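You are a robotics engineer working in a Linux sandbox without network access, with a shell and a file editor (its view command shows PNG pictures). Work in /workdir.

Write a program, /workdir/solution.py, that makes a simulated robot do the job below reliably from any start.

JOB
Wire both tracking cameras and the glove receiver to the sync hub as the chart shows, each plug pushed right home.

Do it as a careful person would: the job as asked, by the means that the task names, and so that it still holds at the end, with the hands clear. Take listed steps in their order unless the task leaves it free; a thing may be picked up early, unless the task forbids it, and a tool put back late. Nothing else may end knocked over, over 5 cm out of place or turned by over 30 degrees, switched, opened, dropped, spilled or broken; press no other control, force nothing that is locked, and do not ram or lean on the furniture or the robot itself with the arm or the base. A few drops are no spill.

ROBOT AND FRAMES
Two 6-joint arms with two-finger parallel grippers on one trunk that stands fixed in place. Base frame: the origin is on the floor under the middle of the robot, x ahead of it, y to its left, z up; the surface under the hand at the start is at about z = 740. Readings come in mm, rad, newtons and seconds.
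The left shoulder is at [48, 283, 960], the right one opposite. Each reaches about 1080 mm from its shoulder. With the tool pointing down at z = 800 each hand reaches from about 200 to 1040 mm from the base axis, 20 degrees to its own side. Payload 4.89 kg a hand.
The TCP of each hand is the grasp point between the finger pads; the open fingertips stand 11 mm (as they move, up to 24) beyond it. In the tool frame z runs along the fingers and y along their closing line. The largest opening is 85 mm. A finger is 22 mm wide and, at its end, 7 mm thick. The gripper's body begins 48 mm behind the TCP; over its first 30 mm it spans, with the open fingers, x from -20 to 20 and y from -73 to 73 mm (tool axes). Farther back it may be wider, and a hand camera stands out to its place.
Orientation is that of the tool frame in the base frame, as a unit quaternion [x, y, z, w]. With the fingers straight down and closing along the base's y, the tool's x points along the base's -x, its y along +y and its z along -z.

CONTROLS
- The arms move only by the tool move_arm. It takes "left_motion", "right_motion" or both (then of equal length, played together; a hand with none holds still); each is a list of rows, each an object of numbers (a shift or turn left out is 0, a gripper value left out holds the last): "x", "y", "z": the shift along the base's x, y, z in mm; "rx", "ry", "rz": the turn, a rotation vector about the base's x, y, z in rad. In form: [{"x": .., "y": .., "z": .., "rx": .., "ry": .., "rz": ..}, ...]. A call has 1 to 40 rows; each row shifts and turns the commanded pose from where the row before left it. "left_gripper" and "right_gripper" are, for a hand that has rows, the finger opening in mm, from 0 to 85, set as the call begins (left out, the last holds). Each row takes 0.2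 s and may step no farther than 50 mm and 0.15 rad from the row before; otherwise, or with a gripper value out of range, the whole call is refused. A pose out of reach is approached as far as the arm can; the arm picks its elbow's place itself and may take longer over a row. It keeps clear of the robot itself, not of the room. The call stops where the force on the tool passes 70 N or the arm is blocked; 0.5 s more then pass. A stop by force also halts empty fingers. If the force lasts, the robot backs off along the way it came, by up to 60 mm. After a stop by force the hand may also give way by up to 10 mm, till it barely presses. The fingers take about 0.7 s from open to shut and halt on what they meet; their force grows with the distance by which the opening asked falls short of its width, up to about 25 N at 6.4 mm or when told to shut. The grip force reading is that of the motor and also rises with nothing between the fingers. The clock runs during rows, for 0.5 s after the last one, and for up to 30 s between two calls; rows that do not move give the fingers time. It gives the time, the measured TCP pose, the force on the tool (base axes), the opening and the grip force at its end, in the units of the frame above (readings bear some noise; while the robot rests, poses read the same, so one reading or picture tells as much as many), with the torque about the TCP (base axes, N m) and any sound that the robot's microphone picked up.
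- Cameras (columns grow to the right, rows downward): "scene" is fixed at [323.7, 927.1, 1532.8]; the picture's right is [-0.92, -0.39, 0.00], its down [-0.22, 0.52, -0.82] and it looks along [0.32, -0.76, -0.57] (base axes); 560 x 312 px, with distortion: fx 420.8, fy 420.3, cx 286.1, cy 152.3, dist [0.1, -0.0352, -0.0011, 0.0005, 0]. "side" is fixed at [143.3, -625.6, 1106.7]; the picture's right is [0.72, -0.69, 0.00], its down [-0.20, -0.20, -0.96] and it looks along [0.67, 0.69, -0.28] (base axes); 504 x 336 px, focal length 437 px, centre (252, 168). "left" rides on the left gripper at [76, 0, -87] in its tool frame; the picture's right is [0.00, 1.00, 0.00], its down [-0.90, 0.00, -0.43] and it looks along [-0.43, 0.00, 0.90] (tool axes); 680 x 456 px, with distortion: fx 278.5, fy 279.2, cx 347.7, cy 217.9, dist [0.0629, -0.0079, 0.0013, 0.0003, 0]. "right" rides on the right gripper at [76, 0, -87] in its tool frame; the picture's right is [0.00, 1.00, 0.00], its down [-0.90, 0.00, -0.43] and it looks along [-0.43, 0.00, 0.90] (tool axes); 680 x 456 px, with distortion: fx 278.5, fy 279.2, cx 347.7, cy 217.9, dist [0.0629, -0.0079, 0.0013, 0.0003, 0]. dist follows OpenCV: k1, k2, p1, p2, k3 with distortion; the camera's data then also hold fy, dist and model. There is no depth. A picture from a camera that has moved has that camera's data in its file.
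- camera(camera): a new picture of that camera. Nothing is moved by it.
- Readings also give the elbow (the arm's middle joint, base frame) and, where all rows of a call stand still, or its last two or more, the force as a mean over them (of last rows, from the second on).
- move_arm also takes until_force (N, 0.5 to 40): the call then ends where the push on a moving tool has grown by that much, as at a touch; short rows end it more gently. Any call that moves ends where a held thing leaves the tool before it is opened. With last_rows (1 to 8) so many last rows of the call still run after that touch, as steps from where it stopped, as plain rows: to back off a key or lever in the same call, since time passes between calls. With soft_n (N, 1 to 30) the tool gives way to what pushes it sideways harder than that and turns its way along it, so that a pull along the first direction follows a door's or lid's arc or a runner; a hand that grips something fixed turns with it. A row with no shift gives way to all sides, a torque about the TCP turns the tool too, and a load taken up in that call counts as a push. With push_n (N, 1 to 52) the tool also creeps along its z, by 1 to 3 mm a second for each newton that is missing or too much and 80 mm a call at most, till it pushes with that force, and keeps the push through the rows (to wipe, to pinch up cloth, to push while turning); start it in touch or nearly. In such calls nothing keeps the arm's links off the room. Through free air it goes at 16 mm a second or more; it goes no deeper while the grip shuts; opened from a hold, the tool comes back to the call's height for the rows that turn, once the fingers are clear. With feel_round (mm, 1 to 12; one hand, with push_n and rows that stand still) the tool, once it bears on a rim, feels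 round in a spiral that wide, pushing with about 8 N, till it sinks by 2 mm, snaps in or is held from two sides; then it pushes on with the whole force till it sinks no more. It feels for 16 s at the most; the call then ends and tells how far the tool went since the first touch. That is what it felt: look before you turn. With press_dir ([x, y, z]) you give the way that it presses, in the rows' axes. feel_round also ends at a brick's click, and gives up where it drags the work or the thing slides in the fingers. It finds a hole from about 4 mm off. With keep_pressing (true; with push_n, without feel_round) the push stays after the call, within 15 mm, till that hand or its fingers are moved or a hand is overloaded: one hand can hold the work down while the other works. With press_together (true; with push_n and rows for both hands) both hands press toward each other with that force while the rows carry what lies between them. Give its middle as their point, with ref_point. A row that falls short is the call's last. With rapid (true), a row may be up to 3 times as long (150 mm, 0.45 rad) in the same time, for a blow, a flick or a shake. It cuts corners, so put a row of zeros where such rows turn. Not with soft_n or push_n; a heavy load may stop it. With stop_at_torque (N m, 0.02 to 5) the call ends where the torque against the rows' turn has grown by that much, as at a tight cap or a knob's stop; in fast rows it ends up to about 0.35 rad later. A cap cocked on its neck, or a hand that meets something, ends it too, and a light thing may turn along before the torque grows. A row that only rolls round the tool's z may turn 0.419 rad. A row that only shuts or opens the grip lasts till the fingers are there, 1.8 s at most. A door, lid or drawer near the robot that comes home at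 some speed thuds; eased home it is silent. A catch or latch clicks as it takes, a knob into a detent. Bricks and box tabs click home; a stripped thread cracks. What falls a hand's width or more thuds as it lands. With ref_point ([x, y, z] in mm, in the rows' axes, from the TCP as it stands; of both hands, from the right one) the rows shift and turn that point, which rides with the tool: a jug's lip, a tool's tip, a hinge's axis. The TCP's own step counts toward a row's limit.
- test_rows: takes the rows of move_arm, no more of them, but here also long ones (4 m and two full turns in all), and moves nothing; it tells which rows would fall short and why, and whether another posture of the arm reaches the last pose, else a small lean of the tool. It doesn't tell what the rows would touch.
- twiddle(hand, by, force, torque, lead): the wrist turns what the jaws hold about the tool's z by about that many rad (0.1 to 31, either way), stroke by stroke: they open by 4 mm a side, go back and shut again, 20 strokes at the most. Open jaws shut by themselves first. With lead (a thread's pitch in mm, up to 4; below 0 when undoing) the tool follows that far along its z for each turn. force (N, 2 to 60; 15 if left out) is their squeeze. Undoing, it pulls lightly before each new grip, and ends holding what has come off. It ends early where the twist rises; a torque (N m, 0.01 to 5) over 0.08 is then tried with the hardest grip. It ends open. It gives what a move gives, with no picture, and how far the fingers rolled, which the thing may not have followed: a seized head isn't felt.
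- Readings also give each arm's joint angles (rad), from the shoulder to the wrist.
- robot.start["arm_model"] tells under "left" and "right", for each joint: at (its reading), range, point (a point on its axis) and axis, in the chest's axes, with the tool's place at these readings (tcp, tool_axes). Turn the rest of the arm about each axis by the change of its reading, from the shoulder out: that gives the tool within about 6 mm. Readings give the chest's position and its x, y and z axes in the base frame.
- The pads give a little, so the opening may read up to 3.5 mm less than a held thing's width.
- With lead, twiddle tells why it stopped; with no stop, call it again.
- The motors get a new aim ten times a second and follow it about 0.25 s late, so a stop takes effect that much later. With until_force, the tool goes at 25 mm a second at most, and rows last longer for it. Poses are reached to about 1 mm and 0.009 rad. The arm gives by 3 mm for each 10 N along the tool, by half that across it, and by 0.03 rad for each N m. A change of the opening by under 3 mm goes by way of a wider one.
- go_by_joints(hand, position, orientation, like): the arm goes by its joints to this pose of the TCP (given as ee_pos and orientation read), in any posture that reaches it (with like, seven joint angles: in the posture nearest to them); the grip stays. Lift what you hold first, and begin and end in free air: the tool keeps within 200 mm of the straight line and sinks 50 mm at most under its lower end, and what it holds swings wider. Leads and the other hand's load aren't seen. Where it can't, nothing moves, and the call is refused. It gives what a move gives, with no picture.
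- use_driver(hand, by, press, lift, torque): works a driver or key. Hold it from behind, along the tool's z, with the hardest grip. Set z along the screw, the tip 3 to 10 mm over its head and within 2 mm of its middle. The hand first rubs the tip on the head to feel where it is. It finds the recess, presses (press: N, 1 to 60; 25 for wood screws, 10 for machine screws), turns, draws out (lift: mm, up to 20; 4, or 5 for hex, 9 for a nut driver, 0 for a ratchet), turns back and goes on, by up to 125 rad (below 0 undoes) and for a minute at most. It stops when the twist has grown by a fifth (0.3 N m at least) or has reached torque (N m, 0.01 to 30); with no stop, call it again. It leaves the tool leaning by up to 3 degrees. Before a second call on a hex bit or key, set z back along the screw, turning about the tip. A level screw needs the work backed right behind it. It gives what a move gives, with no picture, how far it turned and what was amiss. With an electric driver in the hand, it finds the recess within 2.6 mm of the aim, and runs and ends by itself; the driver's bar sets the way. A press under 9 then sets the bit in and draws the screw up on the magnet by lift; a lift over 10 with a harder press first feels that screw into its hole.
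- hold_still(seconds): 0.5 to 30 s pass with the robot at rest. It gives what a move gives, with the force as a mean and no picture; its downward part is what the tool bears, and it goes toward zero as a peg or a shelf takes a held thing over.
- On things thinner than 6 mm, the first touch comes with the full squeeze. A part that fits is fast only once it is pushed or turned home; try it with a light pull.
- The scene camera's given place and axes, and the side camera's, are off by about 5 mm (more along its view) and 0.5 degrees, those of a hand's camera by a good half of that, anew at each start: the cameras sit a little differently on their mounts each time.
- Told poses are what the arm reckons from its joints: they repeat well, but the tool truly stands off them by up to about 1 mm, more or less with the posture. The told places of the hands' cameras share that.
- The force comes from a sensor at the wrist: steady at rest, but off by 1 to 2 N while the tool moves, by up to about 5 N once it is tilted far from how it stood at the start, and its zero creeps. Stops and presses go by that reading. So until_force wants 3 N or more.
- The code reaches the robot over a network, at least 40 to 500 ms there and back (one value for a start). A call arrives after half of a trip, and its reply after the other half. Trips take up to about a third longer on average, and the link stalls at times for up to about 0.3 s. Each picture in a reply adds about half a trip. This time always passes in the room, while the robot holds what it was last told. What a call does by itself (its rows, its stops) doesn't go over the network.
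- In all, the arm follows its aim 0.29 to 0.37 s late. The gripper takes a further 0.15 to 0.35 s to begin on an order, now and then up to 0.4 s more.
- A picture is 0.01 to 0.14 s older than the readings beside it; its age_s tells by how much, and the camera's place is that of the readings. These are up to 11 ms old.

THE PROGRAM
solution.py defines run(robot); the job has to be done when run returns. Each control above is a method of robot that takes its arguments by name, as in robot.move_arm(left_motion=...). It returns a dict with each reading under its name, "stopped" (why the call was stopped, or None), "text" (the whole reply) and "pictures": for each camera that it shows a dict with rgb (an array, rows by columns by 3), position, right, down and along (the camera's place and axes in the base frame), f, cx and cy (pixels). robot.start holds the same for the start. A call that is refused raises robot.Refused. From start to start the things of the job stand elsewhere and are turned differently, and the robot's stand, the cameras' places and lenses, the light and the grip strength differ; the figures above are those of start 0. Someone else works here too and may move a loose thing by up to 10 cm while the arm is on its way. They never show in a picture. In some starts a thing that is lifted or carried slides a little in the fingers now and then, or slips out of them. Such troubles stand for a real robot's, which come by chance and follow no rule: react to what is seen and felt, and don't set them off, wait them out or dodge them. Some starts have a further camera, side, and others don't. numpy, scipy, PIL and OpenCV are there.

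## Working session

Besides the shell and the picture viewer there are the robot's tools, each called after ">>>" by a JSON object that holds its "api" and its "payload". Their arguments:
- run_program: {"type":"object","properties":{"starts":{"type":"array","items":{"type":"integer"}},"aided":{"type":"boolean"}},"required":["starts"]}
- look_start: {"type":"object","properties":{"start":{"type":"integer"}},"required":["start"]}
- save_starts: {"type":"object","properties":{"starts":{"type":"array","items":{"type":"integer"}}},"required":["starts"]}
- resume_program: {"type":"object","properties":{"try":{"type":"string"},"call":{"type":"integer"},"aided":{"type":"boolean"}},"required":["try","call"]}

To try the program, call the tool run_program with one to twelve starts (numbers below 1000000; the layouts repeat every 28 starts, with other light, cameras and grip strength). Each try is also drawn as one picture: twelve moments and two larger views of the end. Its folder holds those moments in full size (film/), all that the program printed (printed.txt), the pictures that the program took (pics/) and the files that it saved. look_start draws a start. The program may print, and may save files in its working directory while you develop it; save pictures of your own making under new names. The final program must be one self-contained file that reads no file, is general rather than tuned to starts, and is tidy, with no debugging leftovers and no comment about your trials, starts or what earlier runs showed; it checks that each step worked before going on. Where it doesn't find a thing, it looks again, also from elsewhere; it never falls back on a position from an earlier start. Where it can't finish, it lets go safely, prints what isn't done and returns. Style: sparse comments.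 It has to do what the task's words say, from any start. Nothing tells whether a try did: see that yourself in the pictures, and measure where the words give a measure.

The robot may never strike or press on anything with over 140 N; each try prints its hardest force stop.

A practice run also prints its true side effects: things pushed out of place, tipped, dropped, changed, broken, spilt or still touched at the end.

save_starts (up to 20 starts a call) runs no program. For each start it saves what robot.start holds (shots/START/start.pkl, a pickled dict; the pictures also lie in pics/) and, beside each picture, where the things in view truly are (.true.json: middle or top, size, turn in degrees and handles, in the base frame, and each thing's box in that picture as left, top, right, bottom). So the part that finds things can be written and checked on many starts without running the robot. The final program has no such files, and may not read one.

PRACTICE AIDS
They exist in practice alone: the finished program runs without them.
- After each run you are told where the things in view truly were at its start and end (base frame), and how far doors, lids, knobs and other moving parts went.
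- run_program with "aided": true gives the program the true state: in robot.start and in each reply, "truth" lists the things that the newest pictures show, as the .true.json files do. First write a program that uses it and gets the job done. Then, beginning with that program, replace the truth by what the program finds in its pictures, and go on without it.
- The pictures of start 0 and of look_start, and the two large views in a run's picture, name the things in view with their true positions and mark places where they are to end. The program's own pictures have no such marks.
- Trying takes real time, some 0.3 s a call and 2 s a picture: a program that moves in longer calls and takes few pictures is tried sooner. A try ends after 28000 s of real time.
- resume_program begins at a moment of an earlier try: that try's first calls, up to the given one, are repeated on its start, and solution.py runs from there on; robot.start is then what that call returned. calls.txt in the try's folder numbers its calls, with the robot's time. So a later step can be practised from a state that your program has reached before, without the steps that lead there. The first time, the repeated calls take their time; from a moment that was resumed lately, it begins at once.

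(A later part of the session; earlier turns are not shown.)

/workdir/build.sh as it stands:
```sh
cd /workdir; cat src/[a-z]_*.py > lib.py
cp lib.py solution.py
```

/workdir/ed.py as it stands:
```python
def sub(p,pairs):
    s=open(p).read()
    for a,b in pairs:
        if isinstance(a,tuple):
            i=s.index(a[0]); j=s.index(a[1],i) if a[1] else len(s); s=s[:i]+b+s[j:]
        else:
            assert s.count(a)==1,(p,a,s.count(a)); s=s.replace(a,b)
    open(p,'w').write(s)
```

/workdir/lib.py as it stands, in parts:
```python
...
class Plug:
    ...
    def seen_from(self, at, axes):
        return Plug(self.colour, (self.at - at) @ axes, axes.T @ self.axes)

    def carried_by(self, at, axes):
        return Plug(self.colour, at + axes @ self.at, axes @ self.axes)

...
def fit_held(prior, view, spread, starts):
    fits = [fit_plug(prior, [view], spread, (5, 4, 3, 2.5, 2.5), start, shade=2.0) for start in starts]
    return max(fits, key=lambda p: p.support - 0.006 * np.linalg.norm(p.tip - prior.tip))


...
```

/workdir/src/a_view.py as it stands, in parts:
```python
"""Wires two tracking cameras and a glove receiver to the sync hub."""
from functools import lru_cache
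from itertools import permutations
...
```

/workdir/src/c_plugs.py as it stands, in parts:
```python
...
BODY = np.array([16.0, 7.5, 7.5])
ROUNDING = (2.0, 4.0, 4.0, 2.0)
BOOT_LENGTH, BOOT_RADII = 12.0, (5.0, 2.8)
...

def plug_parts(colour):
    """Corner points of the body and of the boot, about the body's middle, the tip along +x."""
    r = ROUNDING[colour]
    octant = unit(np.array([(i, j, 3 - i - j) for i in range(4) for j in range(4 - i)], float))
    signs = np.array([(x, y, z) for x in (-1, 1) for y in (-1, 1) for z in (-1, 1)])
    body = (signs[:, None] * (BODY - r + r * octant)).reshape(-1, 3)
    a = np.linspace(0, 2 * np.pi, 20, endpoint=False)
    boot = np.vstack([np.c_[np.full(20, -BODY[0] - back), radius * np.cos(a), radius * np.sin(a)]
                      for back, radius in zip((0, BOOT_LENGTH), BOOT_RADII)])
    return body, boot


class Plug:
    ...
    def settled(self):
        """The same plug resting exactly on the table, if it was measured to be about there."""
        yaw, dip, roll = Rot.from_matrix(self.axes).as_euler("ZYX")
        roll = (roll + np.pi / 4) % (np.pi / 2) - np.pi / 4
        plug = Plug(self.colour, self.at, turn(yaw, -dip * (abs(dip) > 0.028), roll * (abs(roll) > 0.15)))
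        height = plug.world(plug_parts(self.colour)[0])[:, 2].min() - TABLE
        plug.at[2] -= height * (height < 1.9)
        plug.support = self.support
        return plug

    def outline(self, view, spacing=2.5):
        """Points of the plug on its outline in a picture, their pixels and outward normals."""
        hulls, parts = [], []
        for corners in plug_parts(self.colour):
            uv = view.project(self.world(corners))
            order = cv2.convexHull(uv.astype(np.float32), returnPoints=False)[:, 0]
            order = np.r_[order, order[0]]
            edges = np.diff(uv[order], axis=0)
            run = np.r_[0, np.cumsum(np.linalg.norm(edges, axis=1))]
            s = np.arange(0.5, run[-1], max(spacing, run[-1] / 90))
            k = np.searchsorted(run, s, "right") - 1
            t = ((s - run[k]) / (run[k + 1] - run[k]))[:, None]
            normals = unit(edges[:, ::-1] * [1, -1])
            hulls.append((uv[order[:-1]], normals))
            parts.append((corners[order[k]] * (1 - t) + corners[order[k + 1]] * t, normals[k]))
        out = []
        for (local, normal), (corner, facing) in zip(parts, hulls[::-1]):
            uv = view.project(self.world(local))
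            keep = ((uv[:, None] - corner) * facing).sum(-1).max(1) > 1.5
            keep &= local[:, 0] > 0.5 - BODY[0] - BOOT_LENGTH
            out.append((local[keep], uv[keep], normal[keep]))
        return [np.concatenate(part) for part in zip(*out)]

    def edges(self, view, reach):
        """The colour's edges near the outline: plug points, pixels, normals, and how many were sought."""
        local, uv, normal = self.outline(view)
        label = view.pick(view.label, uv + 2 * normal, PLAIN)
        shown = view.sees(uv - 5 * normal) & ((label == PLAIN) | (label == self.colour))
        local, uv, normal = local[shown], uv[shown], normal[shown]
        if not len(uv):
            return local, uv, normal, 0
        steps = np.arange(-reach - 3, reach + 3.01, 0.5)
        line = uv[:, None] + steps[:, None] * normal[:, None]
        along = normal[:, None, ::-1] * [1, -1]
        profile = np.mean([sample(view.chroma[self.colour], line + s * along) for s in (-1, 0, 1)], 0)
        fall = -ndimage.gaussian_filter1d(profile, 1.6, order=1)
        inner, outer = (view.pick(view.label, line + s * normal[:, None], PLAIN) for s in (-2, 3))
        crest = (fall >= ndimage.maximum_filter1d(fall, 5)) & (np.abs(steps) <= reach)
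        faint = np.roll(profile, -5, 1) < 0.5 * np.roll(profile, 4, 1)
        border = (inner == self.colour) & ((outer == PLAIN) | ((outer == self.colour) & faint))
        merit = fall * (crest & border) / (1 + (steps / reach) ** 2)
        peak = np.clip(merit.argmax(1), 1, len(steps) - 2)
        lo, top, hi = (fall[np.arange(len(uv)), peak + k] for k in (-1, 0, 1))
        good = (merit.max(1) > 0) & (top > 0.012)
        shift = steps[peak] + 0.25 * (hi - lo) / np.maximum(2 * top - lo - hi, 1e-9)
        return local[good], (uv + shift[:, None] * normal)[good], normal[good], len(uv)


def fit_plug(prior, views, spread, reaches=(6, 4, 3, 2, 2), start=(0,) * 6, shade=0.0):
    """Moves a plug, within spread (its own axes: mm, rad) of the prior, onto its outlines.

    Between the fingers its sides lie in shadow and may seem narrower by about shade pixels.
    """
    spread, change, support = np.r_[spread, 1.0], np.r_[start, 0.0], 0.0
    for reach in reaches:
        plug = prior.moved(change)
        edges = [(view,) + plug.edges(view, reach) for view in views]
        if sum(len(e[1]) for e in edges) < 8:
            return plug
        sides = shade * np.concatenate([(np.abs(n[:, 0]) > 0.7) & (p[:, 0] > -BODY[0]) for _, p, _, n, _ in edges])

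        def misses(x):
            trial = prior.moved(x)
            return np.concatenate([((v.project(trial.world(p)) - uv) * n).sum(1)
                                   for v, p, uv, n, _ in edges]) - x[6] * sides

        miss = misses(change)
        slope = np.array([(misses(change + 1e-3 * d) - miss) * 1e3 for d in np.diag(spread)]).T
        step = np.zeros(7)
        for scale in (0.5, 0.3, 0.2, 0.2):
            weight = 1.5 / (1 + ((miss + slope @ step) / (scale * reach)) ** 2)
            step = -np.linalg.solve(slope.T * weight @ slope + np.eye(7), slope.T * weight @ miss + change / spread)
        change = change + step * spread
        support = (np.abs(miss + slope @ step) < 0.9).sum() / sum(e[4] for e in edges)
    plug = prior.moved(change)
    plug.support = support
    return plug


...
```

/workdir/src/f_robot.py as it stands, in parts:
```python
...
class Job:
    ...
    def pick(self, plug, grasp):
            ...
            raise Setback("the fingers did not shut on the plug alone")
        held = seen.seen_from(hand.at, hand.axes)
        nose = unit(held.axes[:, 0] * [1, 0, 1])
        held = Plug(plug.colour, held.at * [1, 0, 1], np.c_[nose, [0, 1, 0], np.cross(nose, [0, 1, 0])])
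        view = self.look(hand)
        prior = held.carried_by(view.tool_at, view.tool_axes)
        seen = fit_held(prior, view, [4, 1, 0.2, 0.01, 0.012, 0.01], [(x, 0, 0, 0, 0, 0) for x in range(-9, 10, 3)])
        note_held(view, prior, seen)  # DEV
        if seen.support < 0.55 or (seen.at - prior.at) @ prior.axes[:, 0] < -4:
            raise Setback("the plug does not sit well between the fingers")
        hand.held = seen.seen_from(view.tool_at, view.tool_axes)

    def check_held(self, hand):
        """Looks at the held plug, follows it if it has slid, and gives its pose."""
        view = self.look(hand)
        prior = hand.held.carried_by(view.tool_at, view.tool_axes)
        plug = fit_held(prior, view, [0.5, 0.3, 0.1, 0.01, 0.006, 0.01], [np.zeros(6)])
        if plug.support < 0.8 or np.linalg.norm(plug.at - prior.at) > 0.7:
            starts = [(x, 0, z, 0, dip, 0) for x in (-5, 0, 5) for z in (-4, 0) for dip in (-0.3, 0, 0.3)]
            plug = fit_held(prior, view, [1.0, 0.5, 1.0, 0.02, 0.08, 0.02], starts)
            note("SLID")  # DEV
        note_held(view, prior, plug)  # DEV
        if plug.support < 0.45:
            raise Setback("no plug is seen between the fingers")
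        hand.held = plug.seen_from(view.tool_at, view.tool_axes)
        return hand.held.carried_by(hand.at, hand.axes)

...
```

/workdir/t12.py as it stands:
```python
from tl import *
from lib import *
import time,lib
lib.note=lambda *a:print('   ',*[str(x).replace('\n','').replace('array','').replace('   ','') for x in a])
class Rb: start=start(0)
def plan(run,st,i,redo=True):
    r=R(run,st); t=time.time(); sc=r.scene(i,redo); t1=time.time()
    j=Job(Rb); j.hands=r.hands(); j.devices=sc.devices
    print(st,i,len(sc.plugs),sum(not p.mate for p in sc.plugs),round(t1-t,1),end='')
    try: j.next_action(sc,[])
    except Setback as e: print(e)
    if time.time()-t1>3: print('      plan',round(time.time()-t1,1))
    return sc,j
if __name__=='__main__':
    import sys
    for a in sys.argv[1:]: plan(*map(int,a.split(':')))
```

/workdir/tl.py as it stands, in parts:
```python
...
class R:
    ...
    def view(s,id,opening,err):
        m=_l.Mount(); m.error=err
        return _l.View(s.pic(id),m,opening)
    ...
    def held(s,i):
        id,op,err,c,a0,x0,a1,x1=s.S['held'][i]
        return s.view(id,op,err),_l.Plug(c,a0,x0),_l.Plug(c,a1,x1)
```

```bash
cd /workdir && cat > t13.py <<'E'
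from tl import *
from lib import *
for st in (0,8,19):
    r=R(6,st); H=r.S['held']; out=[]
    for i in range(1,len(H)-1):
        v0=r.held(i-1)
        if ((v0[2].at-v0[0].tool_at)@v0[0].tool_axes)[2]<40: continue
        v,prior,_=r.held(i)
        if v.opening>17 or prior.at[2]>760: continue
        v2,_,_=r.held(i+1)
        if v2.opening>17: continue
        f=fit_held(prior,v,[4,1,.2,.01,.012,.01],[(x,0,0,0,0,0) for x in range(-9,10,3)])
        p2=f.seen_from(v.tool_at,v.tool_axes).carried_by(v2.tool_at,v2.tool_axes)
        g=fit_held(p2,v2,[.5,.3,.1,.01,.006,.01],[np.zeros(6)])
        h=fit_held(p2,v2,[1.0,.5,1.0,.02,.08,.02],[np.zeros(6)])
        d=lambda a,b:np.r_[((b.at-a.at)@a.axes)[::2],np.degrees(Rot.from_matrix(a.axes.T@b.axes).as_rotvec()[1]),b.support].round(2)
        out.append(np.r_[d(prior,f),d(p2,g),d(p2,h)])
    out=np.array(out); print(st,len(out)); print(out.mean(0)); print(out.std(0)); print(out.min(0)); print(out.max(0))
E
python t13.py
```

```text
0 13
[ 2.1   0.05 -0.35  0.85  0.1   0.01 -0.09  0.86 -0.1  -0.12 -2.81  0.88]
[2.64 0.02 0.11 0.06 0.11 0.01 0.04 0.04 0.17 0.1  1.16 0.05]
[ 0.41  0.01 -0.48  0.71 -0.12 -0.01 -0.15  0.75 -0.37 -0.27 -4.59  0.74]
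[ 9.71  0.08 -0.11  0.94  0.31  0.03  0.01  0.9   0.19  0.01 -0.53  0.95]
8 14
[ 1.4   0.03 -0.26  0.78  0.2   0.01 -0.07  0.79  0.01 -0.1  -2.29  0.83]
[0.68 0.02 0.17 0.11 0.25 0.01 0.05 0.05 0.23 0.13 1.41 0.05]
[-0.19 -0.01 -0.46  0.48 -0.25 -0.01 -0.16  0.68 -0.46 -0.42 -4.12  0.76]
[2.34 0.05 0.13 0.89 0.76 0.05 0.06 0.86 0.32 0.08 1.51 0.89]
19 11
[ 0.77  0.03 -0.32  0.78  0.09  0.01 -0.08  0.78 -0.18 -0.1  -3.43  0.8 ]
[0.73 0.02 0.18 0.08 0.13 0.01 0.04 0.09 0.32 0.21 1.88 0.08]
[-0.31 -0.01 -0.59  0.66 -0.17 -0.   -0.13  0.54 -0.99 -0.45 -7.45  0.59]
[ 2.54  0.08  0.05  0.9   0.26  0.03 -0.02  0.9   0.14  0.48 -1.33  0.9 ]
```

```bash
cd /workdir && python - <<'E'
from ed import sub
sub('src/a_view.py',[("import lru_cache","import lru_cache, partial")])
sub('src/c_plugs.py',[
("normal[good], len(uv)\n","normal[good], (local, normal)\n"),
("return local, uv, normal, 0","return local, uv, normal, (local, normal)"),
("and how many were sought","and those that were sought"),
("np.r_[spread, 1.0], np.r_[start, 0.0], 0.0","np.r_[spread, 1, 1], np.r_[start, 0.0, 0.0], 0.0"),
(("        sides = shade *","        def misses"),'''        sides = np.concatenate([shaded(p, n) for _, p, _, n, _ in edges])
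        sought = np.concatenate([shaded(*e[4]) for e in edges])
        narrowing = shade * sides[:, None] * np.vander(np.concatenate([e[1][:, 0] for e in edges]) / BODY[0], 2)

'''),
("- x[6] * sides","- narrowing @ x[6:]"),
("np.zeros(7)","np.zeros(8)"),("np.eye(7)","np.eye(8)"),
("(np.abs(miss + slope @ step) < 0.9).sum() / sum(e[4] for e in edges)","(np.abs(miss + slope @ step) < 0.9) @ (1 - 0.75 * sides) / (1 - 0.75 * sought).sum()"),
('''    """
    spread, change''','''    """
    def shaded(local, normal):
        return (np.abs(normal[:, 0]) > 0.7) & (local[:, 0] > -BODY[0]) & (shade > 0)

    spread, change'''),
])
E
sh build.sh; sed -i 's/^for st in/ims=[]\nfor st in/; s/        out.append(/        if len(out)%2==0 and len(out)<12: ims.append(show(v2,g,260,55))\n        out.append(/' t13.py; echo "save('a',grid(ims,6))" >> t13.py; python t13.py;python t12.py 6:0:0 6:1:0 6:3:0 6:4:0 6:8:0 6:19:0 6:8:6 6:1:17 6:4:13 6:3:16 6:0:15 6:1:20 6:8:26 6:19:19 6:4:10 6:19:29 6:8:38 6:3:17 6:1:21 6:8:24
```

```text
0 13
[ 2.12  0.05 -0.35  0.89  0.09  0.01 -0.09  0.88 -0.11 -0.15 -2.9   0.9 ]
[2.69 0.02 0.13 0.04 0.09 0.01 0.04 0.05 0.14 0.05 1.25 0.07]
[ 0.41  0.01 -0.5   0.78 -0.12 -0.01 -0.15  0.72 -0.45 -0.25 -4.79  0.72]
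[ 9.94  0.08 -0.1   0.97  0.25  0.03  0.01  0.93  0.15 -0.09 -0.14  0.97]
8 14
[ 1.39  0.03 -0.26  0.83  0.2   0.01 -0.07  0.83 -0.01 -0.08 -2.3   0.87]
[0.68 0.02 0.16 0.11 0.25 0.01 0.05 0.08 0.21 0.13 1.45 0.08]
[-0.16  0.   -0.46  0.58 -0.28 -0.02 -0.15  0.65 -0.44 -0.33 -4.23  0.68]
[2.32 0.06 0.07 0.95 0.68 0.04 0.06 0.94 0.32 0.14 1.63 0.95]
19 11
[ 0.78  0.03 -0.32  0.83  0.09  0.01 -0.08  0.78 -0.16 -0.14 -3.71  0.83]
[0.72 0.02 0.18 0.09 0.12 0.01 0.04 0.14 0.39 0.2  2.21 0.11]
[-0.3  -0.01 -0.6   0.62 -0.14  0.   -0.13  0.42 -1.27 -0.43 -8.92  0.58]
[ 2.48  0.07  0.01  0.94  0.26  0.03 -0.02  0.9   0.16  0.39 -1.14  0.94]
0 0 14 0 7.2    STEP yellow [824.36 145.04 747.5 ] -33 ('hub', 1) ('l', 0.1, 25, ([[-2.  , -0.  , -4.58]]), ([-2., -0.]))
1 0 14 0 6.4    MOVE red [824.22 128.71 747.5 ] 21 [829.63 142.71 747.5 ] ('l', 0.1, 25, ([[-2.  , -0.  , -4.58]]), ([-2., -0.]))
3 0 14 0 6.4    MOVE yellow [856.96 153.19 747.5 ] 0 [820.28 125.19 747.5 ] ('l', 0.1, 25, ([[-2.  , -0.  , -4.58]]), ([-2.,  0.]))
4 0 14 0 7.1    MOVE red [855.19 100.27 747.5 ] 14 [820.03  79.27 747.5 ] ('l', 0.1, 25, ([[-2.  ,  0.  , -4.58]]), ([-2., -0.]))
8 0 14 0 7.9    STEP blue [816.49 -30.8  747.5 ] 0 ('right camera', 0) ('r', 0.1, 25, ([[-2.  ,  0.  , -4.58]]), ([-2.,  0.]))
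19 0 14 0 8.0    STEP blue [861.89  25.18 747.5 ] 27 ('right camera', 0) ('r', 0.1, 25, ([[-2.  ,  0.  , -4.58]]), ([-2.,  0.]))
8 6 14 0 8.7    STEP yellow [764.03 222.44 747.5 ] 6 ('left camera', 1) ('l', 0.1, 25, ([[-2.  ,  0.  , -4.58]]), ([-2., -0.]))
1 17 14 0 8.9    STEP blue [773.39 -79.2  747.9 ] -64 ('right camera', 0) ('r', 2.7, 25, ([[14.13, -0.  , -4.18], [-1.87, -0.  , -4.64]]), ([-2., -0.]))
4 13 14 0 7.8    STEP red [844.7  151.52 747.5 ] 25 ('left camera', 2) ('l', 0.1, 25, ([[-2.  , -0.  , -4.58]]), ([-2., -0.]))
3 16 14 0 7.5    DRAG yellow [869.8  162.26 747.5 ] [[816.16 157.68 740.8 ]] [-85.2  -35.220.  ] 14.920685980096167
0 15 14 0 6.5    DRAG green [ 848.89 -274.91  747.5 ] [[ 808.19 -284.55  740.8 ]] [-63.26 -36.040.  ] 1.689355311189437
1 20 14 0 7.3    STEP blue [828.31 246.77 747.5 ] -14 ('hub', 0) ('l', 5.5, 25, ([[-26.  ,  14.  ,9.82], [-26.  ,0.  ,9.82], [-26.  ,0.  ,  -4.58], [ -6.  ,0.  ,  -4.58]]), ([ -2., -16.]))
8 26 14 0 8.3    STEP blue [791.31 232.59 747.5 ] -35 ('hub', 0) ('l', 5.0, 25, ([[-22.  ,9.  ,9.82], [-22.  ,0.  ,9.82], [-22.  ,0.  ,  -4.58], [ -2.  ,0.  ,  -4.58]]), ([-44.,0.]))
19 19 14 0 9.3    STEP blue [836.68 297.75 747.5 ] -10 ('hub', 0) ('l', 7.4, 25, ([[-30.  ,9.  ,8.83], [-30.  ,  -0.  ,8.83], [-30.  ,  -0.  ,  -3.07], [-10.  ,  -0.  ,  -3.07]]), ([ -2., -16.]))
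4 10 14 0 7.7    STEP red [842.43 150.73 747.5 ] 15 ('left camera', 2) ('l', 0.1, 25, ([[-2.  , -0.  , -4.58]]), ([-2.,  0.]))
19 29 14 0 8.8    STEP blue [839.2  301.35 747.5 ] -5 ('hub', 0) ('l', 5.2, 21, ([[-10.  ,  -0.  ,  -1.62]]), ([-26.,8.]))
8 38 14 0 8.4    DRAG green [ 851.27 -210.52  747.5 ] [[ 811.45 -223.16  740.8 ]] [-85.07 -29.380.  ] 2.033333333333333
3 17 14 0 7.7no loose plug can be reached
1 21 14 0 8.4    DRAG green [ 866.98 -286.71  747.5 ] [[ 804.9  -265.94  740.8 ]] [-85.88  26.920.  ] 2.4333333333333336
8 24 14 0 9.2    DRAG blue [869.95 281.97 747.5 ] [[809.31 256.23 740.8 ]] [-129.310.3 0. ] 3.642981792872659
```

View /workdir/v/a.png

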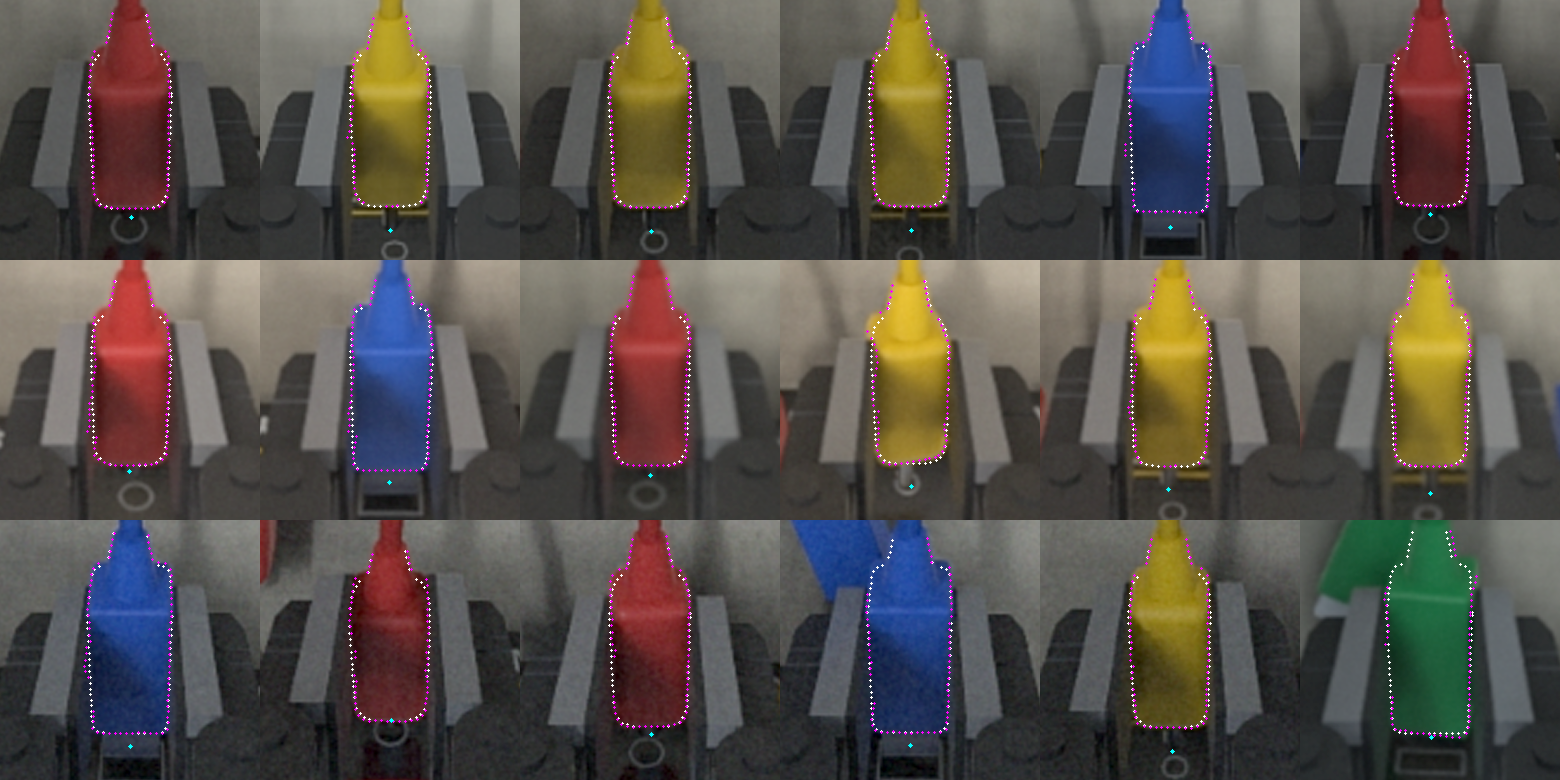

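```bash
cd /workdir && python - <<'E'
from ed import sub
sub('src/c_plugs.py',[
("(2.0, 4.0, 4.0, 2.0)","(0.3, 2.0, 2.0, 0.3)"),
("def plug_parts(colour):","def plug_parts(colour, blur=1.0):"),
("    r = ROUNDING[colour]\n","    r = ROUNDING[colour] + blur\n"),
("in plug_parts(self.colour):","in plug_parts(self.colour, min(2.2, np.linalg.norm(self.at - view.told_at) / 175)):"),
])
E
sh build.sh; sed -i 's/np.r_\[d(prior,f)/np.r_[prior.colour,d(prior,f)/; s/print(out.mean(0)); print(out.std(0));/print(*[np.median(out[out[:,0]==c],0) for c in range(4)],sep="\\n");/' t13.py; python t13.py
```

```text
0 13
[ 0.    0.28 -0.01  0.04  0.96  0.13  0.    0.    0.96  0.25 -0.08 -0.05  0.96]
[ 1.    0.58 -0.04  0.25  0.96  0.08 -0.01  0.03  0.96  0.23 -0.07  0.83  0.99]
[ 2.    0.38 -0.01  0.04  0.97  0.08  0.01 -0.02  0.99  0.16 -0.11 -0.32  0.99]
[ 3.    0.53  0.02 -0.24  0.99  0.21  0.02 -0.14  0.97  0.16 -0.02 -1.33  0.98]
[ 0.   -0.19 -0.06 -0.24  0.87 -0.04 -0.02 -0.14  0.77  0.03 -0.2  -1.33  0.78]
[ 3.    9.5   0.04  0.43  1.    0.24  0.02  0.1   1.    0.45 -0.01  2.1   1.  ]
8 14
[ 0.    0.45 -0.03  0.16  0.94  0.26  0.01  0.01  0.94  0.27 -0.03  0.22  0.94]
[ 1.    1.08 -0.03  0.16  0.94 -0.02 -0.01  0.03  0.94  0.13 -0.13  0.91  0.95]
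[ 2.    0.57 -0.03  0.11  0.94  0.24  0.01 -0.01  0.97  0.32 -0.01 -0.17  0.96]
[ 3.    1.58  0.01 -0.09  0.73  0.15  0.01 -0.02  0.69 -0.1  -0.09 -2.57  0.69]
[ 0.   -0.08 -0.04 -0.09  0.66 -0.35 -0.02 -0.06  0.69 -0.11 -0.3  -2.57  0.69]
[3.   1.62 0.01 0.31 1.   0.49 0.02 0.08 0.99 0.46 0.11 2.62 1.  ]
19 11
[ 0.   -0.02 -0.05  0.27  0.94  0.04 -0.01  0.06  0.93  0.22 -0.1   0.53  0.93]
[ 1.    0.14 -0.03  0.1   0.96  0.2   0.01 -0.02  0.87  0.29 -0.05  0.16  0.93]
[ 2.    0.05 -0.05  0.25  0.9   0.08  0.01 -0.05  0.95  0.21 -0.11 -0.69  0.95]
[ 3.    0.65  0.01 -0.13  0.47 -0.04  0.01 -0.07  0.39 -0.51 -0.05 -5.21  0.6 ]
[ 0.   -0.92 -0.05 -0.31  0.47 -0.07 -0.03 -0.12  0.39 -0.51 -0.29 -5.21  0.6 ]
[3.   1.82 0.03 0.33 1.   0.26 0.02 0.13 1.   0.36 0.41 1.22 1.  ]
```

```bash
cd /workdir && sed -i 's/roll \* (abs(roll) > 0.15)/roll * (abs(roll) > 0.35)/' src/c_plugs.py && sed -i 's/if seen.support < 0.55 or/if seen.support < 0.45 or/; s/if plug.support < 0.45:/if plug.support < 0.4:/; s/if plug.support < 0.8 or np/if plug.support < 0.7 or np/' src/f_robot.py && sh build.sh && python -m pyflakes solution.py 2>&1 | head; python t12.py 6:8:10
```

```text
python3.13: No module named pyflakes
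8 10 14 0 9.3    STEP yellow [ 747.27 -125.25  747.5 ] -6 ('right camera', 1) ('r', 2.0, 21, ([[ 1.  ,  0.  , -4.58]]), ([-2.,  0.]))
```

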